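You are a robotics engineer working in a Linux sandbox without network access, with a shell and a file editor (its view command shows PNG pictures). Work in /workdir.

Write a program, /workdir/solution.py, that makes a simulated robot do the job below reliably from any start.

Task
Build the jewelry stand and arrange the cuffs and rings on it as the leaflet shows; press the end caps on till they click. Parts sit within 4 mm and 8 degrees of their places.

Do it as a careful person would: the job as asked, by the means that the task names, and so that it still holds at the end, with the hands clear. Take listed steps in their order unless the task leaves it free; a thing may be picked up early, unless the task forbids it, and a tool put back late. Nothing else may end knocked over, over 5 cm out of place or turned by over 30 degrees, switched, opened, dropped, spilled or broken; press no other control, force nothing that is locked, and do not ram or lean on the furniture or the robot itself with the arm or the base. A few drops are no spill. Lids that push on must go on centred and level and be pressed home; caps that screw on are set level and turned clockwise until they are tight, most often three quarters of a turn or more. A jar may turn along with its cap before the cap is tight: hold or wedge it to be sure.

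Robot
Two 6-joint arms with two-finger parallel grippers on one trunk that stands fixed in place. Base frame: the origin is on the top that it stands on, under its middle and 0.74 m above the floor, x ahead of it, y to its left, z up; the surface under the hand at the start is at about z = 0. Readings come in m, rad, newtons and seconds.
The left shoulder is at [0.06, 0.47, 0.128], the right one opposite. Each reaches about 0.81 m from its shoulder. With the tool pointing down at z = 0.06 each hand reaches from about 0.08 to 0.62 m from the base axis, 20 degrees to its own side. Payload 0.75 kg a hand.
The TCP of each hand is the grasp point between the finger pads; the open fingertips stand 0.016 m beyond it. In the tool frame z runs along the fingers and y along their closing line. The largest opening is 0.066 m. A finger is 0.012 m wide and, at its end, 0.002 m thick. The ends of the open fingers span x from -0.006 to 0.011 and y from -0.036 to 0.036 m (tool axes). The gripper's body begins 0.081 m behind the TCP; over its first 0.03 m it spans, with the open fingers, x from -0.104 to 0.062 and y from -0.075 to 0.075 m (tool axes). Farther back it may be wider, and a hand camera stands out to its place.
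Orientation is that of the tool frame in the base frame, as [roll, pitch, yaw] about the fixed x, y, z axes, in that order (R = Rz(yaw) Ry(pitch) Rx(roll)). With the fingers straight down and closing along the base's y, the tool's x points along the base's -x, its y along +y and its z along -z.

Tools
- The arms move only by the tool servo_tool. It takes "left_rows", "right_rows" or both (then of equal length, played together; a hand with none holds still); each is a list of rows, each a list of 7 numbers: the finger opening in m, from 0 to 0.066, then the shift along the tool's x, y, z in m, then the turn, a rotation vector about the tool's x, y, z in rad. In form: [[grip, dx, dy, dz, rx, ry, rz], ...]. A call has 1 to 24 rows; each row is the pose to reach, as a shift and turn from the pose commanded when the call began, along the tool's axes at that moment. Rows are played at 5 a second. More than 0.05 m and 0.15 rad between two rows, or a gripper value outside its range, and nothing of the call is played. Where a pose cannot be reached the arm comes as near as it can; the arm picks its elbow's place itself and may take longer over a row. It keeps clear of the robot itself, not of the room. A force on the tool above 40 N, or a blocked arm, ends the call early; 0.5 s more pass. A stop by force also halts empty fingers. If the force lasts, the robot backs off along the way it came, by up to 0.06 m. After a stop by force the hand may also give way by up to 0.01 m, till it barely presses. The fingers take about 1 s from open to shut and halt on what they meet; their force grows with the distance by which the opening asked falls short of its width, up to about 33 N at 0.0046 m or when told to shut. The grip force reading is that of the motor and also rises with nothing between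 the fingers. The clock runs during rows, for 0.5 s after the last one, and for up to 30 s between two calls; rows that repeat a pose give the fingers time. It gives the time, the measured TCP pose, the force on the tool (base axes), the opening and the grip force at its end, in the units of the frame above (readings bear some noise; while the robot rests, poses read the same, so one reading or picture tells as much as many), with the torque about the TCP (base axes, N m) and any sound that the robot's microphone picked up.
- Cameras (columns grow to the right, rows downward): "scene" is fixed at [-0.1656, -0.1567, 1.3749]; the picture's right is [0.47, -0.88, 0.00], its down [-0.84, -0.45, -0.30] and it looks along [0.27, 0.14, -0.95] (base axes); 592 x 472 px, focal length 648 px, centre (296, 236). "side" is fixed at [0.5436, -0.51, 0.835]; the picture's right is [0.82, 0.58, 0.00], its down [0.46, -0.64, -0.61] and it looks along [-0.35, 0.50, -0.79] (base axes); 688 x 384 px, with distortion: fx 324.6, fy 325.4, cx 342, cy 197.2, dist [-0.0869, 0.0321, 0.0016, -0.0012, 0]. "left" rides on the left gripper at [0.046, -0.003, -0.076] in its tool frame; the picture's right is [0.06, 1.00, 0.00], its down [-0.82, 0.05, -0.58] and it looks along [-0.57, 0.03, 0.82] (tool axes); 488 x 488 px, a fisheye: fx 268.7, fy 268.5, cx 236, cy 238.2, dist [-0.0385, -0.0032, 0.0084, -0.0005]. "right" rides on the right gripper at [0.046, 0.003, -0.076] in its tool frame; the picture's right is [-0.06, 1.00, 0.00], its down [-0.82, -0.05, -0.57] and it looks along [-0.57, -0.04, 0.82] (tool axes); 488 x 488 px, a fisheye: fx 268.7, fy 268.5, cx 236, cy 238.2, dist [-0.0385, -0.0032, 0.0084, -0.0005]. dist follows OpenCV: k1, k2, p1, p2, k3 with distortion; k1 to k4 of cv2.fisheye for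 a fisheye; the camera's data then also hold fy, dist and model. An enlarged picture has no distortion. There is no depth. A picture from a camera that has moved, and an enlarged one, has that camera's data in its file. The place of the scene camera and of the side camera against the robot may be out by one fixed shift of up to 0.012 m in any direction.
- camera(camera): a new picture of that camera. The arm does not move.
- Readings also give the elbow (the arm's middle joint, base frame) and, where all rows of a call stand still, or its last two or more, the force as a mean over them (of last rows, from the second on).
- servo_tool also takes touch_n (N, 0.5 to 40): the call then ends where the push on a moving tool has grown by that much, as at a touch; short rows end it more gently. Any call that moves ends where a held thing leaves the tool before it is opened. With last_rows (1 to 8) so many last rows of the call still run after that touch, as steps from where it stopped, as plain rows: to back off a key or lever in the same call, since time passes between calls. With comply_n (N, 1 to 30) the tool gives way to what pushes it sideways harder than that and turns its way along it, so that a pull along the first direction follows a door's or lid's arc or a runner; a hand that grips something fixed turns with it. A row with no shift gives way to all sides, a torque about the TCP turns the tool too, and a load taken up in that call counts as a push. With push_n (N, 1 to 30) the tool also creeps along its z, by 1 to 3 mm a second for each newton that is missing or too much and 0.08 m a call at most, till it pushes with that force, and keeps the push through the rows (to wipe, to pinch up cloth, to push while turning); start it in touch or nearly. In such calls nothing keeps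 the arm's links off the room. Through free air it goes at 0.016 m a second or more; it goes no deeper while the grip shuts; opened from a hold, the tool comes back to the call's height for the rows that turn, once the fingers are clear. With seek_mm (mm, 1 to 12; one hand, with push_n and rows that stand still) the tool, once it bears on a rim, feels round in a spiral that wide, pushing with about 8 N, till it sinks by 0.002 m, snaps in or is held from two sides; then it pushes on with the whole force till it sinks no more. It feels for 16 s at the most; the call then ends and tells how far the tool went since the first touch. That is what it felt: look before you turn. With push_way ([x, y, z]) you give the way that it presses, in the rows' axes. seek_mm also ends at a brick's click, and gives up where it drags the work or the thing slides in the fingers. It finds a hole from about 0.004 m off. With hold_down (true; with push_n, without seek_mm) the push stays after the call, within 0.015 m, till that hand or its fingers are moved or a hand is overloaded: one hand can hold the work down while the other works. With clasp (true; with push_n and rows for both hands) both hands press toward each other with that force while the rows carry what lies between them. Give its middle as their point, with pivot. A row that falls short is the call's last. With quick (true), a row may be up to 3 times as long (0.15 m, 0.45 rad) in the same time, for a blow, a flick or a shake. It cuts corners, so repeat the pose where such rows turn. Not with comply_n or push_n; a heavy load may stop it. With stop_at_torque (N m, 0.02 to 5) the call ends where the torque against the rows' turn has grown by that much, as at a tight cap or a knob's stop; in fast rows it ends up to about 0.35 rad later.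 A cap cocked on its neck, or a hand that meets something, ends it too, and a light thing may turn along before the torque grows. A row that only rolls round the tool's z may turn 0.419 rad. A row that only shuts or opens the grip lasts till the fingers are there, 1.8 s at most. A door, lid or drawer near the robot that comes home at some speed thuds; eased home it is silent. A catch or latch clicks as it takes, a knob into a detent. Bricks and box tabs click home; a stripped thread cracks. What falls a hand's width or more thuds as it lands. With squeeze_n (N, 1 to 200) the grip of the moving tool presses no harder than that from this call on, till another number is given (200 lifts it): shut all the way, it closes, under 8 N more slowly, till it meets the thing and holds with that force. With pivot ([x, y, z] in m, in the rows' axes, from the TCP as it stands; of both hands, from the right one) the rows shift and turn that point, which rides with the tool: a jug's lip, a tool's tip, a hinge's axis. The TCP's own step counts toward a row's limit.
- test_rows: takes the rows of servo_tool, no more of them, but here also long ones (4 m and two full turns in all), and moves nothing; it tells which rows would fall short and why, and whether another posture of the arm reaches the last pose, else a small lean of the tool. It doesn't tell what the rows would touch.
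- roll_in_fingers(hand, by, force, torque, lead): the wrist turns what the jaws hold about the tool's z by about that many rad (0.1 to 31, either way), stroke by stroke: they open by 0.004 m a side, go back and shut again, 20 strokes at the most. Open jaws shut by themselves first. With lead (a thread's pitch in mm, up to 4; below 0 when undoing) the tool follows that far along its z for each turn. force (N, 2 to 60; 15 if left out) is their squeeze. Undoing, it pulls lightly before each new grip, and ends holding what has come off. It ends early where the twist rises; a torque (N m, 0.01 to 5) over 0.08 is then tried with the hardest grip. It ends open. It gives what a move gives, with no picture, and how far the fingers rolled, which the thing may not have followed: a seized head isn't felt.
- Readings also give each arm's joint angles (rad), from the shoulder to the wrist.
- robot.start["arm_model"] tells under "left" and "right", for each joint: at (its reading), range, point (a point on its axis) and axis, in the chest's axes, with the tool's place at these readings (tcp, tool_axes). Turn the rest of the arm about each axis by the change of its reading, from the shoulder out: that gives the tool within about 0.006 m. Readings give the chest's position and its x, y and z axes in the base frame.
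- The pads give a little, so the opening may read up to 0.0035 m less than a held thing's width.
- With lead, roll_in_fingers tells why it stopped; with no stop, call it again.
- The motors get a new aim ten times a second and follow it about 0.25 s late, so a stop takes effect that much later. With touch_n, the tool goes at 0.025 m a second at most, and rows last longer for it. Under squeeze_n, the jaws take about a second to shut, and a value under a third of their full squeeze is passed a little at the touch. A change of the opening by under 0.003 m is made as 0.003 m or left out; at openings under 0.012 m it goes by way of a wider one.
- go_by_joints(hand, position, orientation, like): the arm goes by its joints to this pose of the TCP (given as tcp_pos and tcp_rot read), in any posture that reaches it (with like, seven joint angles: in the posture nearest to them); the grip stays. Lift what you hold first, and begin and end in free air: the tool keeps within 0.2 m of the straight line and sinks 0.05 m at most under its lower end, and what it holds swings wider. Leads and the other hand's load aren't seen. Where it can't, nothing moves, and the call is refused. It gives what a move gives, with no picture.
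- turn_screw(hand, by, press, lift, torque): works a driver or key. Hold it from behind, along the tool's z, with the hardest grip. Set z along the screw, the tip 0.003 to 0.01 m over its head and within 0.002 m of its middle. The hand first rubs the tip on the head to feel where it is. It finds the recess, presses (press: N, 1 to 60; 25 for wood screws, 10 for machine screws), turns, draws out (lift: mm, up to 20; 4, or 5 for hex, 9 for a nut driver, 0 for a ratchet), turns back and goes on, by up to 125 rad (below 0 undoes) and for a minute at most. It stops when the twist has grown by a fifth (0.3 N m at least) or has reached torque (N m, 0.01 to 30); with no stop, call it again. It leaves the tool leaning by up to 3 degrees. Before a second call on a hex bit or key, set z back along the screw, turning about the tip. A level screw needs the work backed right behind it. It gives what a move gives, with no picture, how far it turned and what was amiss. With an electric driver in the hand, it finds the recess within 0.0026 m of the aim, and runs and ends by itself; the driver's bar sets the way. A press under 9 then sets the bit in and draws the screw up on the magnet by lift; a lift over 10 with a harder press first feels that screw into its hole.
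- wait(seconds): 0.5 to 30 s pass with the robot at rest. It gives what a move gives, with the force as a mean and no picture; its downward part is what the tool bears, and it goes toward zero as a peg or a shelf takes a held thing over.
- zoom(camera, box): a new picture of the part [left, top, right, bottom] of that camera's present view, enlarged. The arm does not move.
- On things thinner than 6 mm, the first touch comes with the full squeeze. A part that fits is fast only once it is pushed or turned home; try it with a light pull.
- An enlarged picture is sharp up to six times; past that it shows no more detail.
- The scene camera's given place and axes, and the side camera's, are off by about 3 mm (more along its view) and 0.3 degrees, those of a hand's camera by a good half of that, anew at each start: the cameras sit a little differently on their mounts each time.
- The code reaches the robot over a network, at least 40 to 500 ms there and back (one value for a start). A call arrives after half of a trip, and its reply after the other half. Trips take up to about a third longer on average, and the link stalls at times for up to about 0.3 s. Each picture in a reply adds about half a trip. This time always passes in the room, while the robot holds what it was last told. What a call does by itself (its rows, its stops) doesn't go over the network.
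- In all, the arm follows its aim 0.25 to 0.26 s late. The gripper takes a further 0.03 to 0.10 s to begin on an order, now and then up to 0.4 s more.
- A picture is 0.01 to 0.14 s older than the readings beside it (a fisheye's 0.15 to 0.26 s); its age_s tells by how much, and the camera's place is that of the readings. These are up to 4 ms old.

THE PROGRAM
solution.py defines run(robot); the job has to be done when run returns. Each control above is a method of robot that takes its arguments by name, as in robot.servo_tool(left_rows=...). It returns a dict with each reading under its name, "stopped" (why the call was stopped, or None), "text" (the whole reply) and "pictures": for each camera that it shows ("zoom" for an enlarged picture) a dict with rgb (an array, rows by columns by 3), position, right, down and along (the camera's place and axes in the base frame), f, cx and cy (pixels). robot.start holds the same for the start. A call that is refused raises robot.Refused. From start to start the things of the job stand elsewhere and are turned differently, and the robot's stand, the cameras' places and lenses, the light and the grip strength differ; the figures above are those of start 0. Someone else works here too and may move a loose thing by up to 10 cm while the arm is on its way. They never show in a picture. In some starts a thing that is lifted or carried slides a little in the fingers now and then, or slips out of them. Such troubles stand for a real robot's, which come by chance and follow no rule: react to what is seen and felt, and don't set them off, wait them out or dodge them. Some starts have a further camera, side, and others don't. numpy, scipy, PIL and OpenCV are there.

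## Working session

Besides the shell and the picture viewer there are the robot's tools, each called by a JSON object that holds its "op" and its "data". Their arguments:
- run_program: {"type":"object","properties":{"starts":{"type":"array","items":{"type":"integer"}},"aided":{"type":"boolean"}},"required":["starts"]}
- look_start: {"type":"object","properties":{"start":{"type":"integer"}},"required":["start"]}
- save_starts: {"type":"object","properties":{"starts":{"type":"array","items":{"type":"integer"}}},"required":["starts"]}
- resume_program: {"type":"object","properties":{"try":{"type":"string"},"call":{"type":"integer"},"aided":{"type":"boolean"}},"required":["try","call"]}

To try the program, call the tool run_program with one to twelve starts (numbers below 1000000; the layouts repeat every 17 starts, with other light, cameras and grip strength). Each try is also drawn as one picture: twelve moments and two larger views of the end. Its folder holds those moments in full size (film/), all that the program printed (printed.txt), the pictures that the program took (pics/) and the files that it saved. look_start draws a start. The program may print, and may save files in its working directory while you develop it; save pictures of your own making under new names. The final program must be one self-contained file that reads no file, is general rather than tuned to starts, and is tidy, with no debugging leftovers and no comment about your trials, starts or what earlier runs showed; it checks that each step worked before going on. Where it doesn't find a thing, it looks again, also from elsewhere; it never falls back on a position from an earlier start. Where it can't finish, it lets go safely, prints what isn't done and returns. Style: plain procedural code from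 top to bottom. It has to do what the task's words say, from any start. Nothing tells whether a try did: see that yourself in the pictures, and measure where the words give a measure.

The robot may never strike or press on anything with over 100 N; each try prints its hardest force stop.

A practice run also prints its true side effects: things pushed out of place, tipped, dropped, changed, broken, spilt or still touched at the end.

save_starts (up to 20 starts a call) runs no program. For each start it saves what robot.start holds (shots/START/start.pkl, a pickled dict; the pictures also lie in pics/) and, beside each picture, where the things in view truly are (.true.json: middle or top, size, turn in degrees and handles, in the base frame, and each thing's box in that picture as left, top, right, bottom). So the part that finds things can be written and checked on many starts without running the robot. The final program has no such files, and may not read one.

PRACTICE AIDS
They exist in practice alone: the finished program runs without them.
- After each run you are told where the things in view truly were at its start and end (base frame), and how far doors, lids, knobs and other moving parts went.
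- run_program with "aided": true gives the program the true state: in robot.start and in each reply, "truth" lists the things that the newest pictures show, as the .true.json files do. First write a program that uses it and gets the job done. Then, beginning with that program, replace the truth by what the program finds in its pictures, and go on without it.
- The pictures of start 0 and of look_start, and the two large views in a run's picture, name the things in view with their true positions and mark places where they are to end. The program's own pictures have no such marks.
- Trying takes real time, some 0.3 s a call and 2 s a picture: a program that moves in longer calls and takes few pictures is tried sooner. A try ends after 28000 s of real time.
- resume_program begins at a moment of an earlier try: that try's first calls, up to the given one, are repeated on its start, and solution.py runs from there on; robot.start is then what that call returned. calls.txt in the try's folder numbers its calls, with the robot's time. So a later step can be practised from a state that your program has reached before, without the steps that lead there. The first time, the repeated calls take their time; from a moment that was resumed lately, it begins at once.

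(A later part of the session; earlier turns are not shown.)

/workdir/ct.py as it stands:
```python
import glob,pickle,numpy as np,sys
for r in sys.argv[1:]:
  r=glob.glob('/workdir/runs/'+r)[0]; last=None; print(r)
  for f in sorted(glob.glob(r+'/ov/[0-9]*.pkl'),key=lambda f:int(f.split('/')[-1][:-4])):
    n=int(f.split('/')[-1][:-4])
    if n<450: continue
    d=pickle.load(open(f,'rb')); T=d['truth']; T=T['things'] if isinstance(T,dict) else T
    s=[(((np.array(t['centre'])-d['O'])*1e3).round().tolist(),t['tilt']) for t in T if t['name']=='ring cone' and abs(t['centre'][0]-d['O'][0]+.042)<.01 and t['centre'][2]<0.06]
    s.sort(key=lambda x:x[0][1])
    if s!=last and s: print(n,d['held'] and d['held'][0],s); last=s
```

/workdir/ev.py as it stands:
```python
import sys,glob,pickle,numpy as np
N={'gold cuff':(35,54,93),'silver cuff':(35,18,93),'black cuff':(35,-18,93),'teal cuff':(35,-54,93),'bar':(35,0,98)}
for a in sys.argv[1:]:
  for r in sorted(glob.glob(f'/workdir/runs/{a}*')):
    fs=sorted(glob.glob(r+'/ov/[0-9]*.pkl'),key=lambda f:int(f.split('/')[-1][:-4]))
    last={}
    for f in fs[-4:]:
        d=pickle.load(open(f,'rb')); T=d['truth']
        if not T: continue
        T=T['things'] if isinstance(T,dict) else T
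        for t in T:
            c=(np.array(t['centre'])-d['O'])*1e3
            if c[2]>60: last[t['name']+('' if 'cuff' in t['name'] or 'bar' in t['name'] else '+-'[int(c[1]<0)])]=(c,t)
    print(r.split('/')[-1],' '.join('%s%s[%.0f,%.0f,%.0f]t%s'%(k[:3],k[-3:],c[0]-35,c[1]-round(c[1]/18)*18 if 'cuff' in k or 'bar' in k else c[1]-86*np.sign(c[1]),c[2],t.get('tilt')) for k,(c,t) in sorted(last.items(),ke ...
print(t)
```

{"op": "run_program", "data": {"starts": [1087,1088,1089,1090,1091,1092,1093,1094,1095,1096,1097,1099], "aided": true}}

```text
start 1087: the program ran to its end; ended at 1786 s after 1031 calls; force stops 0; side effects: none; picture: runs/034_start1087/film.png
truly, at the start (base frame, m): walnut upright middle [0.289, 0.284, 0.064], turned 162.0 degrees; walnut upright middle [0.439, 0.14, 0.035], turned -168.0 degrees; velvet bar middle [0.363, 0.318, 0.025], turned -93.0 degrees; gold cuff middle [0.181, -0.166, 0.028], turned 120.0 degrees; silver cuff middle [0.427, -0.34, 0.033], turned 54.0 degrees; black cuff middle [0.22, -0.367, 0.033], turned -162.0 degrees; teal cuff middle [0.287, -0.308, 0.033], turned -2.0 degrees; ring cone middle [0.45, -0.22, 0.047], turned -90.0 degrees; ring cone middle [0.45, -0.275, 0.047], turned -90.0 degrees; gold ring middle [0.219, -0.304, 0.014], turned 161.0 degrees; red ring middle [0.412, -0.287, 0.014], turned 87.0 degrees; silver ring middle [0.348, -0.436, 0.01], turned 67.0 degrees; green ring middle [0.283, -0.207, 0.014], turned -74.0 degrees; pink earring dish middle [0.159, -0.285, 0.013], turned -81.0 degrees; brass end cap middle [0.148, 0.033, 0.007], turned 61.0 degrees; brass end cap middle [0.176, 0.175, 0.013], turned 48.0 degrees
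truly, at the end (base frame, m): walnut upright middle [0.41, -0.126, 0.071], turned -90.0 degrees; walnut upright middle [0.41, 0.046, 0.071], turned 90.0 degrees; velvet bar middle [0.41, -0.041, 0.098], turned 90.0 degrees; gold cuff middle [0.409, 0.014, 0.093], turned -90.0 degrees; silver cuff middle [0.409, -0.023, 0.093], turned -90.0 degrees; black cuff middle [0.409, -0.058, 0.093], turned 90.0 degrees; teal cuff middle [0.41, -0.094, 0.093], turned -90.0 degrees; ring cone middle [0.333, -0.12, 0.049], turned -114.0 degrees; ring cone middle [0.333, -0.065, 0.049], turned -151.0 degrees; gold ring middle [0.333, -0.066, 0.034], turned 145.0 degrees; red ring middle [0.333, -0.065, 0.043], turned 90.0 degrees; silver ring middle [0.333, -0.121, 0.034], turned -124.0 degrees; green ring middle [0.333, -0.119, 0.043], turned -29.0 degrees; pink earring dish middle [0.34, 0.021, 0.029], turned 86.0 degrees; brass end cap middle [0.41, -0.126, 0.123], turned 90.0 degrees; brass end cap middle [0.41, 0.046, 0.123], turned 90.0 degrees
solution.py:2001: UserWarning: Gimbal lock detected. Setting third angle to zero since it is not possible to uniquely determine all angles.
  f=globals()[name]; globals()[name]=lambda *a,**k:w(f,*a,**k)
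Setback: the left arm was stopped: stopped in row 6 (left hand): the held thing left the tool; the commanded pose is now the measured one
Setback: the right arm was stopped: stopped in row 7 (right hand): the held thing left the tool; the commanded pose is now the measured one
Setback: the left arm was stopped: stopped in row 8 (left hand): the held thing left the tool; the commanded pose is now the measured one
Setback: the left arm was stopped: stopped in row 7 (left hand): the held thing left the tool; the commanded pose is now the measured one
Setback: the fingers missed the silver ring
Done: both caps clicked, and all parts are in their places.

start 1088: the program ran to its end; ended at 1672 s after 1035 calls; force stops 0; side effects: none; picture: runs/034_start1088/film.png
truly, at the start (base frame, m): walnut upright middle [0.299, 0.368, 0.064], turned 59.0 degrees; walnut upright middle [0.433, 0.373, 0.064], turned 38.0 degrees; velvet bar middle [0.36, 0.305, 0.025], turned -90.0 degrees; gold cuff middle [0.356, -0.174, 0.033], turned -170.0 degrees; silver cuff middle [0.269, 0.055, 0.033], turned -164.0 degrees; black cuff middle [0.315, -0.197, 0.033], turned 0.0 degrees; teal cuff middle [0.17, -0.197, 0.028], turned 108.0 degrees; ring cone middle [0.45, -0.12, 0.047], turned -90.0 degrees; ring cone middle [0.45, -0.175, 0.047], turned -90.0 degrees; gold ring middle [0.335, -0.289, 0.014], turned -168.0 degrees; red ring middle [0.446, -0.309, 0.014], turned -136.0 degrees; silver ring middle [0.152, 0.01, 0.005], turned 13.0 degrees; green ring middle [0.174, -0.25, 0.005], turned -41.0 degrees; pink earring dish middle [0.251, 0.257, 0.022], turned -106.0 degrees; brass end cap middle [0.163, 0.239, 0.012], turned 133.0 degrees;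 brass end cap middle [0.216, 0.347, 0.016], turned 165.0 degrees
truly, at the end (base frame, m): walnut upright middle [0.41, 0.146, 0.071], turned 90.0 degrees; walnut upright middle [0.41, -0.026, 0.071], turned -90.0 degrees; velvet bar middle [0.411, 0.06, 0.098], turned -90.0 degrees; gold cuff middle [0.411, 0.114, 0.093], turned -91.0 degrees; silver cuff middle [0.41, 0.079, 0.093], turned 90.0 degrees; black cuff middle [0.41, 0.044, 0.093], turned 90.0 degrees; teal cuff middle [0.411, 0.006, 0.093], turned -91.0 degrees; ring cone middle [0.333, -0.02, 0.049], turned -107.0 degrees; ring cone middle [0.332, 0.034, 0.049], turned 177.0 degrees; gold ring middle [0.332, 0.035, 0.034], turned 26.0 degrees; red ring middle [0.332, 0.033, 0.043], turned 105.0 degrees; silver ring middle [0.332, -0.02, 0.034], turned -75.0 degrees; green ring middle [0.333, -0.019, 0.043], turned -83.0 degrees; pink earring dish middle [0.34, 0.119, 0.029], turned -1.0 degrees; brass end cap middle [0.41, 0.146, 0.123], turned -90.0 degrees; brass end cap middle [0.41, -0.026, 0.123], turned -90.0 degrees
Done: both caps clicked, and all parts are in their places.

start 1089: the program ran to its end; ended at 1377 s after 770 calls; force stops 0; side effects: none; picture: runs/034_start1089/film.png
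truly, at the start (base frame, m): walnut upright middle [0.349, 0.213, 0.064], turned -122.0 degrees; walnut upright middle [0.28, 0.272, 0.027], turned 10.0 degrees; velvet bar middle [0.346, 0.354, 0.025], turned 159.0 degrees; gold cuff middle [0.318, -0.344, 0.033], turned 30.0 degrees; silver cuff middle [0.177, -0.214, 0.033], turned 162.0 degrees; black cuff middle [0.135, -0.065, 0.028], turned -109.0 degrees; teal cuff middle [0.134, -0.003, 0.028], turned 106.0 degrees; ring cone middle [0.4, -0.17, 0.047], turned -90.0 degrees; ring cone middle [0.4, -0.225, 0.047], turned -90.0 degrees; gold ring middle [0.02, -0.205, 0.005], turned -98.0 degrees; red ring middle [0.248, -0.162, 0.014], turned 28.0 degrees; silver ring middle [0.082, 0.099, 0.005], turned 54.0 degrees; green ring middle [0.17, -0.368, 0.014], turned -62.0 degrees; pink earring dish middle [0.103, -0.154, 0.013], turned 128.0 degrees; brass end cap middle [0.146, 0.262, 0.016], turned 21.0 degrees; brass end cap middle [0.174, 0.333, 0.016], turned 68.0 degrees
truly, at the end (base frame, m): walnut upright middle [0.36, -0.076, 0.071], turned -90.0 degrees; walnut upright middle [0.36, 0.095, 0.071], turned -90.0 degrees; velvet bar middle [0.361, 0.011, 0.098], turned -90.0 degrees; gold cuff middle [0.361, 0.064, 0.093], turned -90.0 degrees; silver cuff middle [0.361, 0.028, 0.093], turned 90.0 degrees; black cuff middle [0.361, -0.009, 0.093], turned 90.0 degrees; teal cuff middle [0.361, -0.045, 0.093], turned 90.0 degrees; ring cone middle [0.283, -0.07, 0.049], turned -105.0 degrees; ring cone middle [0.283, -0.015, 0.049], turned -136.0 degrees; gold ring middle [0.283, -0.016, 0.034], turned -143.0 degrees; red ring middle [0.282, -0.015, 0.043], turned 31.0 degrees; silver ring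 middle [0.283, -0.07, 0.034], turned 9.0 degrees; green ring middle [0.282, -0.07, 0.043], turned 88.0 degrees; pink earring dish middle [0.289, 0.071, 0.029], turned -66.0 degrees; brass end cap middle [0.36, -0.076, 0.123], turned -90.0 degrees; brass end cap middle [0.36, 0.095, 0.123], turned 90.0 degrees
Done: both caps clicked, and all parts are in their places.

start 1090: the program ran to its end; ended at 1723 s after 861 calls; force stops 0; side effects: none; picture: runs/034_start1090/film.png
truly, at the start (base frame, m): walnut upright middle [0.275, 0.137, 0.064], turned -175.0 degrees; walnut upright middle [0.13, 0.296, 0.018], turned 81.0 degrees; velvet bar middle [0.385, 0.366, 0.025], turned 155.0 degrees; gold cuff middle [0.309, -0.203, 0.033], turned -24.0 degrees; silver cuff middle [0.156, 0.04, 0.024], turned -154.0 degrees; black cuff middle [0.461, -0.285, 0.033], turned -171.0 degrees; teal cuff middle [0.204, -0.237, 0.033], turned -178.0 degrees; ring cone middle [0.45, -0.17, 0.047], turned -90.0 degrees; ring cone middle [0.45, -0.225, 0.047], turned -90.0 degrees; gold ring middle [0.175, -0.395, 0.005], turned 69.0 degrees; red ring middle [0.099, -0.194, 0.005], turned -3.0 degrees; silver ring middle [0.172, -0.072, 0.005], turned 14.0 degrees; green ring middle [0.417, -0.222, 0.014], turned -85.0 degrees; pink earring dish middle [0.254, -0.081, 0.022], turned 86.0 degrees; brass end cap middle [0.375, 0.16, 0.016], turned 3.0 degrees; brass end cap middle [0.254, 0.335, 0.016], turned -17.0 degrees
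truly, at the end (base frame, m): walnut upright middle [0.41, -0.076, 0.071], turned 90.0 degrees; walnut upright middle [0.41, 0.096, 0.071], turned -90.0 degrees; velvet bar middle [0.41, 0.01, 0.098], turned -90.0 degrees; gold cuff middle [0.411, 0.065, 0.093], turned 90.0 degrees; silver cuff middle [0.412, 0.027, 0.093], turned -90.0 degrees; black cuff middle [0.411, -0.011, 0.093], turned -90.0 degrees; teal cuff middle [0.411, -0.045, 0.093], turned 90.0 degrees; ring cone middle [0.333, -0.07, 0.049], turned -106.0 degrees; ring cone middle [0.333, -0.015, 0.049], turned -136.0 degrees; gold ring middle [0.334, -0.016, 0.034], turned -155.0 degrees; red ring middle [0.332, -0.015, 0.043], turned -169.0 degrees; silver ring middle [0.334, -0.069, 0.034], turned -32.0 degrees; green ring middle [0.332, -0.069, 0.043], turned -128.0 degrees; pink earring dish middle [0.339, 0.069, 0.029], turned 116.0 degrees; brass end cap middle [0.41, 0.096, 0.123], turned 90.0 degrees; brass end cap middle [0.41, -0.076, 0.123], turned 90.0 degrees
Done: both caps clicked, and all parts are in their places.

start 1091: the program ran to its end; ended at 1947 s after 1343 calls; force stops 0; side effects: none; picture: runs/034_start1091/film.png
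truly, at the start (base frame, m): walnut upright middle [0.442, 0.389, 0.064], turned -38.0 degrees; walnut upright middle [0.112, 0.279, 0.008], turned 19.0 degrees; velvet bar middle [0.36, 0.305, 0.025], turned -90.0 degrees; gold cuff middle [0.221, -0.003, 0.033], turned -130.0 degrees; silver cuff middle [0.415, -0.216, 0.033], turned -2.0 degrees; black cuff middle [0.277, -0.117, 0.033], turned -26.0 degrees; teal cuff middle [0.29, -0.263, 0.033], turned -90.0 degrees; ring cone middle [0.45, -0.12, 0.047], turned -90.0 degrees; ring cone middle [0.45, -0.175, 0.047], turned -90.0 degrees; gold ring middle [0.287, -0.344, 0.005], turned 177.0 degrees; red ring middle [0.292, -0.191, 0.014], turned 134.0 degrees; silver ring middle [0.188, -0.138, 0.014], turned 138.0 degrees; green ring middle [0.211, -0.296, 0.014], turned -177.0 degrees; pink earring dish middle [0.174, 0.17, 0.019], turned 153.0 degrees; brass end cap middle [0.209, 0.067, 0.016], turned 47.0 degrees; brass end cap middle [0.235, 0.323, 0.016], turned 81.0 degrees
truly, at the end (base frame, m): walnut upright middle [0.41, -0.026, 0.071], turned -90.0 degrees; walnut upright middle [0.41, 0.145, 0.071], turned 90.0 degrees; velvet bar middle [0.41, 0.059, 0.098], turned 90.0 degrees; gold cuff middle [0.412, 0.115, 0.093], turned -90.0 degrees; silver cuff middle [0.411, 0.078, 0.093], turned -90.0 degrees; black cuff middle [0.411, 0.041, 0.093], turned 90.0 degrees; teal cuff middle [0.411, 0.005, 0.093], turned 90.0 degrees; ring cone middle [0.333, -0.02, 0.049], turned -105.0 degrees; ring cone middle [0.333, 0.035, 0.049], turned -128.0 degrees; gold ring middle [0.333, 0.035, 0.034], turned -79.0 degrees; red ring middle [0.332, 0.035, 0.043], turned -47.0 degrees; silver ring middle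 [0.333, -0.02, 0.034], turned -174.0 degrees; green ring middle [0.333, -0.02, 0.043], turned -131.0 degrees; pink earring dish middle [0.339, 0.12, 0.029], turned -52.0 degrees; brass end cap middle [0.41, -0.026, 0.123], turned 90.0 degrees; brass end cap middle [0.41, 0.145, 0.123], turned 90.0 degrees
Setback: the left hand doesn't get to its place
Setback: the left hand doesn't get to its place
Setback: the left hand doesn't get to its place
Setback: the left hand doesn't get to its place
Setback: the left hand doesn't get to its place
Setback: the left hand doesn't get to its place
Setback: the left hand doesn't get to its place
Setback: the left hand doesn't get to its place
Setback: the left hand doesn't get to its place
Setback: the left hand doesn't get to its place
solution.py:2001: UserWarning: Gimbal lock detected. Setting third angle to zero since it is not possible to uniquely determine all angles.
  f=globals()[name]; globals()[name]=lambda *a,**k:w(f,*a,**k)
Setback: the gold cap isn't where it was
Done: both caps clicked, and all parts are in their places.

start 1092: the program ran to its end; ended at 1307 s after 809 calls; force stops 0; side effects: none; picture: runs/034_start1092/film.png
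truly, at the start (base frame, m): walnut upright middle [0.352, 0.314, 0.064], turned -180.0 degrees; walnut upright middle [0.139, 0.313, 0.064], turned 119.0 degrees; velvet bar middle [0.233, 0.357, 0.025], turned 97.0 degrees; gold cuff middle [0.159, -0.194, 0.033], turned 13.0 degrees; silver cuff middle [0.163, -0.091, 0.033], turned -54.0 degrees; black cuff middle [0.383, -0.373, 0.033], turned 117.0 degrees; teal cuff middle [0.11, 0.024, 0.024], turned -22.0 degrees; ring cone middle [0.4, -0.17, 0.047], turned -90.0 degrees; ring cone middle [0.4, -0.225, 0.047], turned -90.0 degrees; gold ring middle [0.35, -0.165, 0.014], turned -117.0 degrees; red ring middle [0.121, -0.278, 0.005], turned 72.0 degrees; silver ring middle [0.2, -0.375, 0.014], turned 150.0 degrees; green ring middle [0.399, -0.278, 0.014], turned 88.0 degrees; pink earring dish middle [0.173, 0.112, 0.022], turned 119.0 degrees; brass end cap middle [0.095, -0.049, 0.007], turned 58.0 degrees; brass end cap middle [0.162, 0.229, 0.016], turned 143.0 degrees
truly, at the end (base frame, m): walnut upright middle [0.36, 0.096, 0.071], turned 90.0 degrees; walnut upright middle [0.361, -0.076, 0.071], turned -90.0 degrees; velvet bar middle [0.36, 0.01, 0.098], turned -90.0 degrees; gold cuff middle [0.362, 0.065, 0.093], turned -90.0 degrees; silver cuff middle [0.361, 0.027, 0.093], turned -90.0 degrees; black cuff middle [0.362, -0.009, 0.093], turned 90.0 degrees; teal cuff middle [0.36, -0.046, 0.093], turned -90.0 degrees; ring cone middle [0.283, -0.07, 0.049], turned -109.0 degrees; ring cone middle [0.283, -0.015, 0.049], turned -136.0 degrees; gold ring middle [0.283, -0.016, 0.034], turned -30.0 degrees; red ring middle [0.283, -0.016, 0.043], turned 72.0 degrees; silver ring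 middle [0.283, -0.069, 0.034], turned -153.0 degrees; green ring middle [0.283, -0.069, 0.043], turned 135.0 degrees; pink earring dish middle [0.289, 0.07, 0.029], turned 14.0 degrees; brass end cap middle [0.361, -0.076, 0.123], turned 89.0 degrees; brass end cap middle [0.36, 0.096, 0.123], turned 89.0 degrees
Done: both caps clicked, and all parts are in their places.

start 1093: the program ran to its end; ended at 1434 s after 886 calls; force stops 0; side effects: none; picture: runs/034_start1093/film.png
truly, at the start (base frame, m): walnut upright middle [0.122, 0.046, 0.008], turned -13.0 degrees; walnut upright middle [0.293, 0.215, 0.064], turned -56.0 degrees; velvet bar middle [0.252, 0.278, 0.025], turned -7.0 degrees; gold cuff middle [0.227, 0.037, 0.033], turned -9.0 degrees; silver cuff middle [0.222, -0.339, 0.028], turned -131.0 degrees; black cuff middle [0.459, -0.228, 0.033], turned 118.0 degrees; teal cuff middle [0.338, -0.309, 0.033], turned -66.0 degrees; ring cone middle [0.45, -0.12, 0.047], turned -90.0 degrees; ring cone middle [0.45, -0.175, 0.047], turned -90.0 degrees; gold ring middle [0.189, -0.259, 0.014], turned 12.0 degrees; red ring middle [0.3, -0.192, 0.014], turned 62.0 degrees; silver ring middle [0.134, 0.005, 0.005], turned -175.0 degrees; green ring middle [0.395, -0.158, 0.014], turned 162.0 degrees; pink earring dish middle [0.201, -0.182, 0.022], turned 24.0 degrees; brass end cap middle [0.214, -0.041, 0.016], turned -69.0 degrees; brass end cap middle [0.199, 0.367, 0.016], turned 51.0 degrees
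truly, at the end (base frame, m): walnut upright middle [0.41, 0.146, 0.071], turned -89.0 degrees; walnut upright middle [0.41, -0.026, 0.071], turned -90.0 degrees; velvet bar middle [0.41, 0.06, 0.098], turned 90.0 degrees; gold cuff middle [0.409, 0.114, 0.093], turned -90.0 degrees; silver cuff middle [0.41, 0.079, 0.093], turned 91.0 degrees; black cuff middle [0.408, 0.042, 0.093], turned 90.0 degrees; teal cuff middle [0.408, 0.005, 0.093], turned 90.0 degrees; ring cone middle [0.333, -0.02, 0.049], turned -109.0 degrees; ring cone middle [0.333, 0.035, 0.049], turned -163.0 degrees; gold ring middle [0.333, 0.036, 0.034], turned 148.0 degrees; red ring middle [0.333, 0.036, 0.043], turned -120.0 degrees; silver ring middle [0.333, -0.02, 0.034], turned 95.0 degrees; green ring middle [0.333, -0.019, 0.043], turned -63.0 degrees; pink earring dish middle [0.338, 0.119, 0.029], turned 104.0 degrees; brass end cap middle [0.41, -0.026, 0.123], turned -90.0 degrees; brass end cap middle [0.41, 0.146, 0.123], turned 91.0 degrees
solution.py:2001: UserWarning: Gimbal lock detected. Setting third angle to zero since it is not possible to uniquely determine all angles.
  f=globals()[name]; globals()[name]=lambda *a,**k:w(f,*a,**k)
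Done: both caps clicked, and all parts are in their places.

start 1094: the program ran to its end; ended at 1414 s after 884 calls; force stops 0; side effects: none; picture: runs/034_start1094/film.png
truly, at the start (base frame, m): walnut upright middle [0.427, 0.283, 0.064], turned -153.0 degrees; walnut upright middle [0.327, 0.177, 0.064], turned -33.0 degrees; velvet bar middle [0.249, 0.298, 0.025], turned -175.0 degrees; gold cuff middle [0.149, -0.094, 0.024], turned -1.0 degrees; silver cuff middle [0.235, -0.365, 0.033], turned -17.0 degrees; black cuff middle [0.166, -0.328, 0.024], turned -174.0 degrees; teal cuff middle [0.165, -0.197, 0.024], turned -176.0 degrees; ring cone middle [0.45, -0.22, 0.047], turned -90.0 degrees; ring cone middle [0.45, -0.275, 0.047], turned -90.0 degrees; gold ring middle [0.213, 0.033, 0.014], turned 100.0 degrees; red ring middle [0.365, -0.304, 0.014], turned 108.0 degrees; silver ring middle [0.33, -0.405, 0.014], turned -25.0 degrees; green ring middle [0.347, -0.212, 0.014], turned -59.0 degrees; pink earring dish middle [0.191, 0.126, 0.022], turned 96.0 degrees; brass end cap middle [0.27, 0.122, 0.016], turned 104.0 degrees; brass end cap middle [0.195, 0.19, 0.016], turned 116.0 degrees
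truly, at the end (base frame, m): walnut upright middle [0.41, 0.046, 0.071], turned 90.0 degrees; walnut upright middle [0.41, -0.126, 0.071], turned -90.0 degrees; velvet bar middle [0.41, -0.041, 0.098], turned -90.0 degrees; gold cuff middle [0.409, 0.014, 0.093], turned -90.0 degrees; silver cuff middle [0.41, -0.023, 0.093], turned -90.0 degrees; black cuff middle [0.41, -0.059, 0.093], turned 90.0 degrees; teal cuff middle [0.409, -0.095, 0.093], turned -90.0 degrees; ring cone middle [0.333, -0.12, 0.049], turned -107.0 degrees; ring cone middle [0.333, -0.065, 0.049], turned -15.0 degrees; gold ring middle [0.334, -0.065, 0.034], turned -85.0 degrees; red ring middle [0.334, -0.066, 0.043], turned 152.0 degrees; silver ring middle [0.334, -0.119, 0.034], turned 99.0 degrees; green ring middle [0.333, -0.119, 0.043], turned 151.0 degrees; pink earring dish middle [0.339, 0.019, 0.029], turned -133.0 degrees; brass end cap middle [0.41, -0.126, 0.123], turned 90.0 degrees; brass end cap middle [0.41, 0.046, 0.123], turned -90.0 degrees
Setback: the right hand has met something
Setback: the walnut upright isn't where it was
Setback: the gold ring isn't where it was
Setback: the right arm was stopped: stopped in row 5 (right hand): the held thing left the tool; the commanded pose is now the measured one
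Done: both caps clicked, and all parts are in their places.

start 1095: the program ran to its end; ended at 1663 s after 918 calls; force stops 0; side effects: none; picture: runs/034_start1095/film.png
truly, at the start (base frame, m): walnut upright middle [0.276, 0.365, 0.064], turned 10.0 degrees; walnut upright middle [0.303, 0.233, 0.064], turned 35.0 degrees; velvet bar middle [0.192, 0.306, 0.025], turned 2.0 degrees; gold cuff middle [0.407, -0.285, 0.033], turned -151.0 degrees; silver cuff middle [0.239, -0.118, 0.033], turned 10.0 degrees; black cuff middle [0.314, -0.257, 0.033], turned -144.0 degrees; teal cuff middle [0.213, 0.07, 0.033], turned -171.0 degrees; ring cone middle [0.45, -0.12, 0.047], turned -90.0 degrees; ring cone middle [0.45, -0.175, 0.047], turned -90.0 degrees; gold ring middle [0.328, -0.343, 0.005], turned 117.0 degrees; red ring middle [0.172, -0.126, 0.005], turned -9.0 degrees; silver ring middle [0.473, -0.288, 0.014], turned 60.0 degrees; green ring middle [0.229, -0.337, 0.01], turned 149.0 degrees; pink earring dish middle [0.216, -0.043, 0.022], turned 28.0 degrees; brass end cap middle [0.163, 0.178, 0.012], turned 61.0 degrees; brass end cap middle [0.238, 0.367, 0.016], turned 10.0 degrees
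truly, at the end (base frame, m): walnut upright middle [0.41, 0.146, 0.071], turned -90.0 degrees; walnut upright middle [0.41, -0.026, 0.071], turned 90.0 degrees; velvet bar middle [0.41, 0.061, 0.098], turned 91.0 degrees; gold cuff middle [0.409, 0.114, 0.093], turned 90.0 degrees; silver cuff middle [0.409, 0.079, 0.093], turned -90.0 degrees; black cuff middle [0.409, 0.042, 0.093], turned 90.0 degrees; teal cuff middle [0.409, 0.006, 0.093], turned -90.0 degrees; ring cone middle [0.332, -0.021, 0.049], turned -105.0 degrees; ring cone middle [0.333, 0.035, 0.049], turned -141.0 degrees; gold ring middle [0.332, 0.034, 0.034], turned -136.0 degrees; red ring middle [0.334, 0.035, 0.043], turned 10.0 degrees; silver ring middle [0.332, -0.02, 0.034], turned 117.0 degrees; green ring middle [0.332, -0.022, 0.043], turned -75.0 degrees; pink earring dish middle [0.34, 0.119, 0.029], turned 73.0 degrees; brass end cap middle [0.41, 0.146, 0.123], turned 90.0 degrees; brass end cap middle [0.41, -0.026, 0.123], turned 90.0 degrees
Done: both caps clicked, and all parts are in their places.

start 1096: the program ran to its end; ended at 1345 s after 796 calls; force stops 0; side effects: none; picture: runs/034_start1096/film.png
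truly, at the start (base frame, m): walnut upright middle [0.105, 0.146, 0.008], turned 10.0 degrees; walnut upright middle [0.243, 0.083, 0.064], turned 108.0 degrees; velvet bar middle [0.36, 0.205, 0.025], turned -90.0 degrees; gold cuff middle [0.469, -0.393, 0.033], turned -165.0 degrees; silver cuff middle [0.308, -0.357, 0.033], turned 171.0 degrees; black cuff middle [0.289, -0.432, 0.028], turned 64.0 degrees; teal cuff middle [0.223, -0.246, 0.033], turned 145.0 degrees; ring cone middle [0.45, -0.22, 0.047], turned -90.0 degrees; ring cone middle [0.45, -0.275, 0.047], turned -90.0 degrees; gold ring middle [0.288, -0.196, 0.014], turned 69.0 degrees; red ring middle [0.212, -0.359, 0.014], turned 46.0 degrees; silver ring middle [0.232, -0.105, 0.014], turned -31.0 degrees; green ring middle [0.245, -0.179, 0.014], turned -46.0 degrees; pink earring dish middle [0.179, -0.041, 0.021], turned -168.0 degrees; brass end cap middle [0.311, 0.119, 0.016], turned 152.0 degrees; brass end cap middle [0.211, 0.27, 0.016], turned 101.0 degrees
truly, at the end (base frame, m): walnut upright middle [0.41, 0.046, 0.071], turned 91.0 degrees; walnut upright middle [0.41, -0.126, 0.071], turned 90.0 degrees; velvet bar middle [0.41, -0.041, 0.098], turned -90.0 degrees; gold cuff middle [0.411, 0.012, 0.093], turned -90.0 degrees; silver cuff middle [0.412, -0.023, 0.093], turned 90.0 degrees; black cuff middle [0.411, -0.059, 0.093], turned -90.0 degrees; teal cuff middle [0.411, -0.094, 0.093], turned -90.0 degrees; ring cone middle [0.333, -0.12, 0.049], turned -106.0 degrees; ring cone middle [0.333, -0.064, 0.049], turned -152.0 degrees; gold ring middle [0.332, -0.065, 0.034], turned 82.0 degrees; red ring middle [0.333, -0.065, 0.043], turned 44.0 degrees; silver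 ring middle [0.333, -0.119, 0.034], turned -14.0 degrees; green ring middle [0.334, -0.12, 0.043], turned 99.0 degrees; pink earring dish middle [0.34, 0.019, 0.029], turned -25.0 degrees; brass end cap middle [0.41, -0.126, 0.123], turned 90.0 degrees; brass end cap middle [0.41, 0.046, 0.123], turned -89.0 degrees
Done: both caps clicked, and all parts are in their places.

start 1097: the program ran to its end; ended at 1650 s after 995 calls; force stops 0; side effects: none; picture: runs/034_start1097/film.png
truly, at the start (base frame, m): walnut upright middle [0.399, 0.326, 0.064], turned 176.0 degrees; walnut upright middle [0.454, 0.39, 0.064], turned 113.0 degrees; velvet bar middle [0.36, 0.305, 0.025], turned -90.0 degrees; gold cuff middle [0.23, -0.127, 0.033], turned -169.0 degrees; silver cuff middle [0.159, 0.025, 0.008], turned -53.0 degrees; black cuff middle [0.329, -0.306, 0.033], turned -164.0 degrees; teal cuff middle [0.469, -0.293, 0.033], turned 63.0 degrees; ring cone middle [0.45, -0.12, 0.047], turned -90.0 degrees; ring cone middle [0.45, -0.175, 0.047], turned -90.0 degrees; gold ring middle [0.22, 0.045, 0.014], turned 111.0 degrees; red ring middle [0.226, -0.319, 0.014], turned -104.0 degrees; silver ring middle [0.086, 0.007, 0.005], turned 105.0 degrees; green ring middle [0.465, -0.082, 0.014], turned 118.0 degrees; pink earring dish middle [0.2, 0.161, 0.022], turned 127.0 degrees; brass end cap middle [0.305, 0.239, 0.016], turned -54.0 degrees; brass end cap middle [0.226, 0.367, 0.016], turned 112.0 degrees
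truly, at the end (base frame, m): walnut upright middle [0.41, 0.146, 0.071], turned 90.0 degrees; walnut upright middle [0.41, -0.026, 0.071], turned 90.0 degrees; velvet bar middle [0.411, 0.059, 0.098], turned 90.0 degrees; gold cuff middle [0.41, 0.114, 0.093], turned 91.0 degrees; silver cuff middle [0.409, 0.078, 0.093], turned -90.0 degrees; black cuff middle [0.409, 0.043, 0.093], turned -90.0 degrees; teal cuff middle [0.409, 0.006, 0.093], turned 90.0 degrees; ring cone middle [0.333, -0.02, 0.049], turned -109.0 degrees; ring cone middle [0.333, 0.035, 0.049], turned -125.0 degrees; gold ring middle [0.334, 0.034, 0.034], turned -102.0 degrees; red ring middle [0.332, 0.035, 0.043], turned 58.0 degrees; silver ring middle [0.332, -0.019, 0.034], turned -163.0 degrees; green ring middle [0.332, -0.021, 0.043], turned 86.0 degrees; pink earring dish middle [0.339, 0.119, 0.029], turned -99.0 degrees; brass end cap middle [0.41, 0.146, 0.123], turned -89.0 degrees; brass end cap middle [0.41, -0.026, 0.123], turned -90.0 degrees
solution.py:2001: UserWarning: Gimbal lock detected. Setting third angle to zero since it is not possible to uniquely determine all angles.
  f=globals()[name]; globals()[name]=lambda *a,**k:w(f,*a,**k)
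Setback: what was taken for the silver cuff is the black cuff
Setback: what was taken for the silver cuff is the black cuff
Done: both caps clicked, and all parts are in their places.

start 1099: the program ran to its end; ended at 1771 s after 887 calls; force stops 0; side effects: none; picture: runs/034_start1099/film.png
truly, at the start (base frame, m): walnut upright middle [0.369, 0.489, 0.013], turned 90.0 degrees; walnut upright middle [0.275, 0.266, 0.064], turned -174.0 degrees; velvet bar middle [0.281, 0.394, 0.025], turned -97.0 degrees; gold cuff middle [0.415, -0.342, 0.028], turned -150.0 degrees; silver cuff middle [0.198, -0.087, 0.033], turned 149.0 degrees; black cuff middle [0.38, -0.105, 0.033], turned -136.0 degrees; teal cuff middle [0.349, -0.216, 0.033], turned 7.0 degrees; ring cone middle [0.45, -0.12, 0.047], turned -90.0 degrees; ring cone middle [0.45, -0.175, 0.047], turned -90.0 degrees; gold ring middle [0.426, -0.279, 0.014], turned 60.0 degrees; red ring middle [0.173, -0.239, 0.011], turned 94.0 degrees; silver ring middle [0.252, -0.003, 0.014], turned 142.0 degrees; green ring middle [0.224, -0.182, 0.014], turned 115.0 degrees; pink earring dish middle [0.21, 0.111, 0.022], turned 42.0 degrees; brass end cap middle [0.174, 0.23, 0.013], turned -140.0 degrees; brass end cap middle [0.221, 0.323, 0.016], turned -113.0 degrees
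truly, at the end (base frame, m): walnut upright middle [0.41, 0.145, 0.071], turned 90.0 degrees; walnut upright middle [0.41, -0.026, 0.071], turned -90.0 degrees; velvet bar middle [0.411, 0.059, 0.098], turned 90.0 degrees; gold cuff middle [0.411, 0.113, 0.093], turned 90.0 degrees; silver cuff middle [0.411, 0.078, 0.093], turned 90.0 degrees; black cuff middle [0.411, 0.043, 0.093], turned -90.0 degrees; teal cuff middle [0.411, 0.006, 0.093], turned 90.0 degrees; ring cone middle [0.333, -0.02, 0.049], turned -106.0 degrees; ring cone middle [0.333, 0.035, 0.049], turned -120.0 degrees; gold ring middle [0.333, 0.036, 0.034], turned -58.0 degrees; red ring middle [0.334, 0.036, 0.043], turned -54.0 degrees; silver ring middle [0.334, -0.02, 0.034], turned 111.0 degrees; green ring middle [0.333, -0.021, 0.043], turned 145.0 degrees; pink earring dish middle [0.34, 0.119, 0.029], turned 177.0 degrees; brass end cap middle [0.41, -0.026, 0.123], turned -90.0 degrees; brass end cap middle [0.41, 0.145, 0.123], turned -90.0 degrees
Setback: the left arm was stopped: stopped in row 7 (left hand): the held thing left the tool; the commanded pose is now the measured one
Done: both caps clicked, and all parts are in their places.
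```

```bash
cd /workdir; grep -a "SETBACK\|PLAN\|PRESS" runs/034_start1091/log.txt | cut -c1-150 | head -40; grep -a -B22 -m1 "SETBACK" runs/034_start1091/log.txt | cut -c1-190
```

```text
116 PLAN 66 walnut upright left cost 2.1 direct w36 tilts 30 30 0.4s
167 PLAN 101 walnut upright left cost 5.6 direct w36 tilts 50 40 0.1s
184 SETBACK 109 the left hand doesn't get to its place
201 PLAN 129 walnut upright left cost 5.2 direct w36 tilts 40 50 0.1s
244 SETBACK 154 the left hand doesn't get to its place
264 PLAN 174 walnut upright left cost 7.1 direct w36 tilts 49 40 0.2s
282 SETBACK 182 the left hand doesn't get to its place
299 PLAN 202 walnut upright left cost 6.6 direct w36 tilts 39 50 0.2s
343 SETBACK 227 the left hand doesn't get to its place
363 PLAN 247 walnut upright left cost 11.9 direct w36 tilts 39 50 0.4s
396 SETBACK 272 the left hand doesn't get to its place
412 PLAN 292 walnut upright left cost 8.7 direct w36 tilts 40 50 0.2s
448 SETBACK 317 the left hand doesn't get to its place
466 PLAN 337 walnut upright left cost 11.2 direct w36 tilts 39 50 0.4s
498 SETBACK 362 the left hand doesn't get to its place
514 PLAN 382 walnut upright left cost 10.1 direct w36 tilts 40 50 0.3s
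551 SETBACK 407 the left hand doesn't get to its place
571 PLAN 427 walnut upright left cost 12.5 direct w36 tilts 39 50 0.4s
603 SETBACK 452 the left hand doesn't get to its place
620 PLAN 472 walnut upright left cost 12.3 direct w36 tilts 40 50 0.4s
654 SETBACK 497 the left hand doesn't get to its place
673 PLAN 517 walnut upright left cost 8.9 VIA [-251.   -52.3    7.9][-0. 90.  0.] w36 tilts 11 10 0.5s
740 PLAN 557 walnut upright left cost 5.1 direct w36 tilts 30 60 0.3s
795 PLAN 594 velvet bar left cost 1.2 direct w32 tilts 10 10 1.0s
862 PLAN 638 gold cap right cost 3.1 direct w42 tilts 19 20 0.6s
935 PRESS 686
976 PLAN 721 gold cap left cost 1.4 direct w42 tilts 1 0 0.3s
992 SETBACK 727 the gold cap isn't where it was
1008 PLAN 746 gold cap left cost 1.3 direct w42 tilts 0 0 0.4s
1064 PRESS 783
1105 PLAN 817 gold cuff left cost 0.9 direct w56 tilts 10 10 0.2s
1170 PLAN 863 silver cuff right cost 3.8 VIA [-251.   -52.3   19.1][0. 0. 0.] w56 tilts 0 0 0.3s
1227 PLAN 893 silver cuff left cost 1.0 direct w56 tilts 10 10 0.2s
1306 PLAN 944 black cuff right cost 2.4 direct w56 tilts 30 30 0.2s
1396 PLAN 1000 teal cuff right cost 1.7 direct w56 tilts 20 20 0.1s
1468 PLAN 1046 walnut cone right cost 1.3 direct w15 tilts 20 20 2.3s
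1529 PLAN 1084 walnut cone right cost 1.0 direct w15 tilts 10 10 1.5s
1578 PLAN 1116 gold ring right cost 3.4 direct w22 tilts 10 10 2.4s
1632 PLAN 1152 silver ring right cost 2.5 direct w22 tilts 10 10 5.7s
1696 PLAN 1191 red ring right cost 2.8 direct w22 tilts 10 10 3.4s
156       glide 93 z119.0 miss [ 0.5 -0.6  1.1 -7.1  0.3  3.3] F [ 0.8 -0.2 -0.2] err[ 0.3 -1.5 -0.7] tilt 0/1
158       glide 94 z116.5 miss [-0.1  0.1 -0.4 -4.  -0.7 -1. ] F [ 1.7 -2.2 -1.3] err[-0.3 -0.7 -0.8] tilt 0/1
159       glide 95 z109.9 miss [-1.1  0.1  1.1 -2.9 -3.3  2.8] F [ 0.6 -1.8 -1.6] err[-0.2 -0.7 -0.9] tilt 0/1
160       glide 96 z107.4 miss [-0.4  0.1  3.4 -3.  -8.6  0.9] F [-1.8  2.9 -1.4] err[-0.3 -0.7 -1.1] tilt 1/1
162       glide 97 z104.9 miss [-0.1 -0.5  3.7 -2.9 -6.   0.4] F [ 0.8 -2.2 -0.3] err[-0.2 -1.3 -0.3] tilt 0/1
162   lower 97 -0.3 of 13 [ 34.8 -86.3  70.7][-0.  0. 90.] err[-0.2 -1.3 -0.3] tilt 0/1
163     grip 45.1 -> 45.1 0.1
166       glide 99 z159.2 miss [ 1.5 -0.8  4.4 -6.5 -6.   5.9] F [ 2.7 -3.2  0.7] 
167   look 101 l sup 0.84 len 0.42  corr [ 0.  -0.3  0.1] [0.3 0.  0.3] rest [-0.1 -0.5  0.4  3.2  2.1  1.3]
167   flip 101 walnut upright seated 0.52 False
167   sight 101 walnut upright 0.77/0.75 0.78/0.75 0.64/0.52 moved [ 0.9 -0.6 -0.3  0.1  0.3  0. ] [ 35.7 -86.9  70.7][-0.  0. 90.] err[-0.3 -0.9 -0.3] tilt 0/0
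167 PUT walnut upright seated [ 35.7 -86.9  70.7][-0.  0. 90.]
167 PLAN 101 walnut upright left cost 5.6 direct w36 tilts 50 40 0.1s
177     travel 103 l 10s q [-131.   -4.  149.   45.   73. -148.] miss [-1.9 -5.7  6.   1.5 -1.5 -3.2] 
178   look 105 l sup 0.68 len 0.29  corr [ 13.6 -14.5  -2. ] [ 2.4  3.7 -0.7] rest [ 0.4 -0.1 -0.2 -1.5  1.9  1.2]
178   flip 105 walnut upright top 0.52 False
178   sight 105 walnut upright 0.79/0.75 0.79/0.76 0.65/0.60 moved [ 0.1 -2.3  0.8 -0.   0.3 -0.2] [-262.8  216.6    8.5][  59.   90. -131.] err[ 0.2 -2.4  0.5] tilt 90/90
179    REPLY 106 None ["left hand out of reach, approached as far as the arm can: row 1 (row 1: the arm would meet the robot's body; short by 0.005 m and 0.0 rad)"]
179       glide 106 z38.0 miss [ -2.   -1.7  17.3 -16.   12.9  -0.7] F [ 0.8 -0.7  0.8] sag [-0.6 -6.1 -0.8 -0.9 -2.6  0.1] band [1.  1.3 1.1 0.8 0.8 0.8]
181       glide 107 z38.0 miss [  1.3   1.9  16.8 -14.3   7.5  10.7] F [1.  0.  1.4] sag [-0.6 -6.1 -0.8 -0.9 -2.6  0.1] band [1.  1.3 1.1 0.8 0.8 0.8]
182       glide 108 z38.0 miss [ 1.6  2.6 16.7 -7.8  2.2 10. ] F [ 0.1  0.6 -0.1] sag [-0.6 -6.1 -0.8 -0.9 -2.6  0.1] band [1.  1.3 1.1 0.8 0.8 0.8]
184       glide 109 z38.0 miss [  1.3   2.4  16.5 -11.    4.9  10.3] F [0.  1.1 0.5] sag [-0.6 -6.1 -0.8 -0.9 -2.6  0.1] band [1.  1.3 1.1 0.8 0.8 0.8]
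184 SETBACK 109 the left hand doesn't get to its place
```

```bash
cd /workdir && grep -a -B14 -A8 -m1 "SETBACK" runs/034_start1094/log.txt | cut -c1-190; python3 ev.py 034 | cut -c1-220; python3 ct.py "034_start108[7]" >/dev/null; grep -a "inspect walnut cone" runs/034*/log.txt | awk '{print $NF}' | sort | uniq -c
```

```text
150       glide 77 z81.2 miss [-0.2 -1.3 -1.6 -7.1 -1.3 -0.9] F [-0.5 -2.3 -1.8] sag [-0.  -5.6  0.8 -1.4 -2.6 -0.5] band [1.  1.  1.2 2.5 1.4 1.5]
151       glide 78 z81.2 miss [-0.2  1.1  2.1  5.5  2.1 -0.9] F [-0.4 -1.3 -1.2] sag [-0.2 -5.5  2.5 -2.9 -2.8 -0.4] band [1.1 1.  1.2 2.3 1.4 1.5]
152       glide 79 z81.2 miss [ 0.8 -0.1  1.   0.5 -6.2  0.1] F [-0.2  1.2  0.1] sag [-0.2 -5.   2.2  0.8 -2.5 -2.3] band [1.1 1.  1.1 1.9 1.4 1.5]
153       glide 80 z81.2 miss [-0.8  1.2  1.6 -3.3  0.1  8.4] F [-0.3  1.6  0. ] sag [-0.2 -5.4  5.4 -6.8 -4.7  7.4] band [1.1 1.  1.  0.7 1.3 0.7]
155       glide 81 z81.2 miss [ 0.9  0.5  0.4  6.7 -5.9 -4.9] F [0.8 1.8 0.7] sag [-0.5 -5.8  4.9  1.8 -2.6 -1.5] band [1.1 1.  1.  0.4 1.  0.4]
156     grip 0.0 -> 14.8 33.0
160       glide 83 z162.4 miss [-0.6  0.5 -4.9 -6.8  3.9  0.4] F [ 1.   1.2 -1.7] err[-0.7  0.1 41.9] tilt 0/6
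165     travel 84 r 5s q [ 61.  13. 107. -59.  47.  97.] miss [ -5.5 -19.9 -12.8 -18.2   4.4  -6.5] 
166   look 86 r sup 0.86 len 0.24  corr [-1.1  1.  -1.7] [-1.7  2.8 -1.2] rest [ 0.7 -1.1  0.5  1.8  1.   2.5]
166   inhand 86 0.51 0.52 0.68 0.70 0.75 slid [21.7 -0.6 15.1  0.   3.6 -0.1] err[-2.1  0.2 15.2] tilt 3/5
166   aim  goal [0. 0. 0.] err[-2.1  0.2 15.2] tilt 3/5
168       glide 87 z132.9 miss [  3.8  -0.2  10.6   2.3 -21.1   6. ] F [ 1.6 -1.1  9. ] sag [ 3.1  6.1 12.  13.1 -5.4  4.8] band [1.2 1.6 1.4 0.4 1.1 1.5]
170       glide 88 z132.9 miss [  3.7  -0.3  10.4   7.8 -26.   -1.2] F [ 1.9 -0.3 12. ] sag [ 4.1 10.2 14.1 20.4 -8.2  3.1] band [1.3 1.7 1.5 2.5 1.5 1.4]
171       glide 89 z132.9 miss [  2.8   0.6  10.2   9.7 -20.3   6.8] F [ 1.8 -1.8 14.4] sag [ 5.2 15.5 15.7 25.7 -8.   4.1] band [1.4 1.9 1.5 2.5 1.4 1.3]
171 SETBACK 89 the right hand has met something
174     grip 74.9 -> 65.9 0.2
188     travel 95 r 9s q [ 84.  37.  76. -25.  88. -48.] miss [10.  30.  18.6 28.  -5.2  5.9] 
189   look 97 r sup 0.91 len 0.20  corr [-2.8  1.3 -1.5] [0.5 0.5 1. ] rest [ 0.  -1.  -0.   3.1 -0.5  0.9]
189   inhand 97 0.53 0.49 0.37 0.36 0.65 slid [-2.   0.3  1.6 -0.  -2.3  0.2] err[-9.5  9.3 -1.2] tilt 88/84
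189   aim  goal [0. 0. 0.] err[-9.5  9.3 -1.2] tilt 88/84
190       glide 98 z35.8 miss [ -3.8  -1.9  -9.6 -13.4  15.7  -5.9] F [ 0.8  4.4 -0.5] sag [ 1.1 -1.   8.2 10.2 -4.6  1. ] band [1.4 1.5 1.3 2.5 1.1 1.2]
192       glide 99 z35.8 miss [-1.6 -0.6 -0.3  5.6 11.1 -4.3] F [ 0.1  2.3 -0.1] sag [ 1.5  0.8  6.3  6.  -2.7  0.9] band [1.4 1.4 1.4 2.5 1.3 1.3]
193       glide 100 z35.8 miss [-3.2 -1.2 -3.5 -6.5  8.4 -1.4] F [ 0.1  2.3 -0.2] sag [ 0.3 -0.7  4.8  2.8 -2.4  0.3] band [1.3 1.4 1.5 2.5 1.4 1.3]
034_start1087 braap+[-0,0,123]t0 walht+[-0,0,71]t0 braap-[-0,0,123]t0 walht-[-0,0,71]t0 goluff[-1,0,93]t4 blauff[-1,-0,93]t4 teauff[-0,0,93]t4 siluff[-1,-1,93]t4 velbar[-0,-1,98]t15
034_start1088 braap+[-0,0,123]t0 walht+[-0,0,71]t0 braap-[-0,0,123]t0 walht-[-0,0,71]t0 goluff[1,0,93]t4 blauff[-0,2,93]t4 teauff[1,0,93]t4 siluff[-0,1,93]t4 velbar[1,0,98]t15
034_start1089 braap+[-0,-1,123]t0 walht+[-0,-1,71]t0 braap-[-0,0,123]t0 walht-[-0,0,71]t0 goluff[1,0,93]t4 blauff[1,-1,93]t2 teauff[1,-1,93]t2 siluff[1,0,93]t1 velbar[1,1,98]t45
034_start1090 braap+[-0,0,123]t0 walht+[-0,0,71]t0 braap-[-0,0,123]t0 walht-[-0,0,71]t0 goluff[1,1,93]t3 blauff[1,-3,93]t3 teauff[1,-1,93]t3 siluff[2,-1,93]t3 velbar[-0,0,98]t15
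034_start1091 braap+[-0,-1,123]t0 walht+[-0,-1,71]t0 braap-[-0,0,123]t0 walht-[-0,0,71]t0 goluff[2,1,93]t3 blauff[1,-1,93]t3 teauff[1,-1,93]t3 siluff[1,0,93]t3 velbar[-0,-1,98]t15
034_start1092 braap+[-0,0,123]t0 walht+[-0,0,71]t0 braap-[1,0,123]t0 walht-[1,0,71]t0 goluff[2,1,93]t3 blauff[2,-1,93]t3 teauff[-0,-2,93]t3 siluff[1,-1,93]t3 velbar[-0,0,98]t15
034_start1093 braap+[-0,0,123]t0 walht+[-0,0,71]t0 braap-[-0,0,123]t0 walht-[-0,0,71]t0 goluff[-1,0,93]t3 blauff[-2,0,93]t3 teauff[-2,-1,93]t3 siluff[-0,1,93]t3 velbar[-0,0,98]t15
034_start1094 braap+[-0,0,123]t0 walht+[-0,0,71]t0 braap-[-0,0,123]t0 walht-[-0,0,71]t0 goluff[-1,0,93]t4 blauff[-0,-1,93]t4 teauff[-1,-1,93]t4 siluff[-0,-1,93]t4 velbar[-0,-1,98]t15
034_start1095 braap+[-0,0,123]t0 walht+[-0,0,71]t0 braap-[-0,0,123]t0 walht-[-0,0,71]t0 goluff[-1,0,93]t3 blauff[-1,0,93]t3 teauff[-1,0,93]t3 siluff[-1,1,93]t3 velbar[-0,1,98]t15
034_start1096 braap+[-0,0,123]t0 walht+[-0,0,71]t0 braap-[-0,0,123]t0 walht-[-0,0,71]t0 goluff[1,-2,93]t3 blauff[1,-1,93]t3 teauff[1,0,93]t3 siluff[2,-1,93]t3 velbar[-0,-1,98]t15
034_start1097 braap+[-0,0,123]t0 walht+[-0,0,71]t0 braap-[-0,0,123]t0 walht-[-0,0,71]t0 goluff[-0,0,93]t3 blauff[-1,1,93]t3 teauff[-1,0,93]t3 siluff[-1,0,93]t3 velbar[1,-1,98]t15
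034_start1099 braap+[-0,-1,123]t0 walht+[-0,-1,71]t0 braap-[-0,0,123]t0 walht-[-0,0,71]t0 goluff[1,-1,93]t1 blauff[1,1,93]t1 teauff[1,0,93]t2 siluff[1,0,93]t1 velbar[1,-1,98]t45
{'name': 'brass end cap', 'centre': [0.41, 0.145, 0.123], 'size': [0.022, 0.042, 0.014], 'yaw': -90.0, 'tilt': 0, 'foot_top_z': [0.116, 0.13]}
     18 0/0
      4 1/0
      1 1/1
      2 1/3
      1 2/3
```

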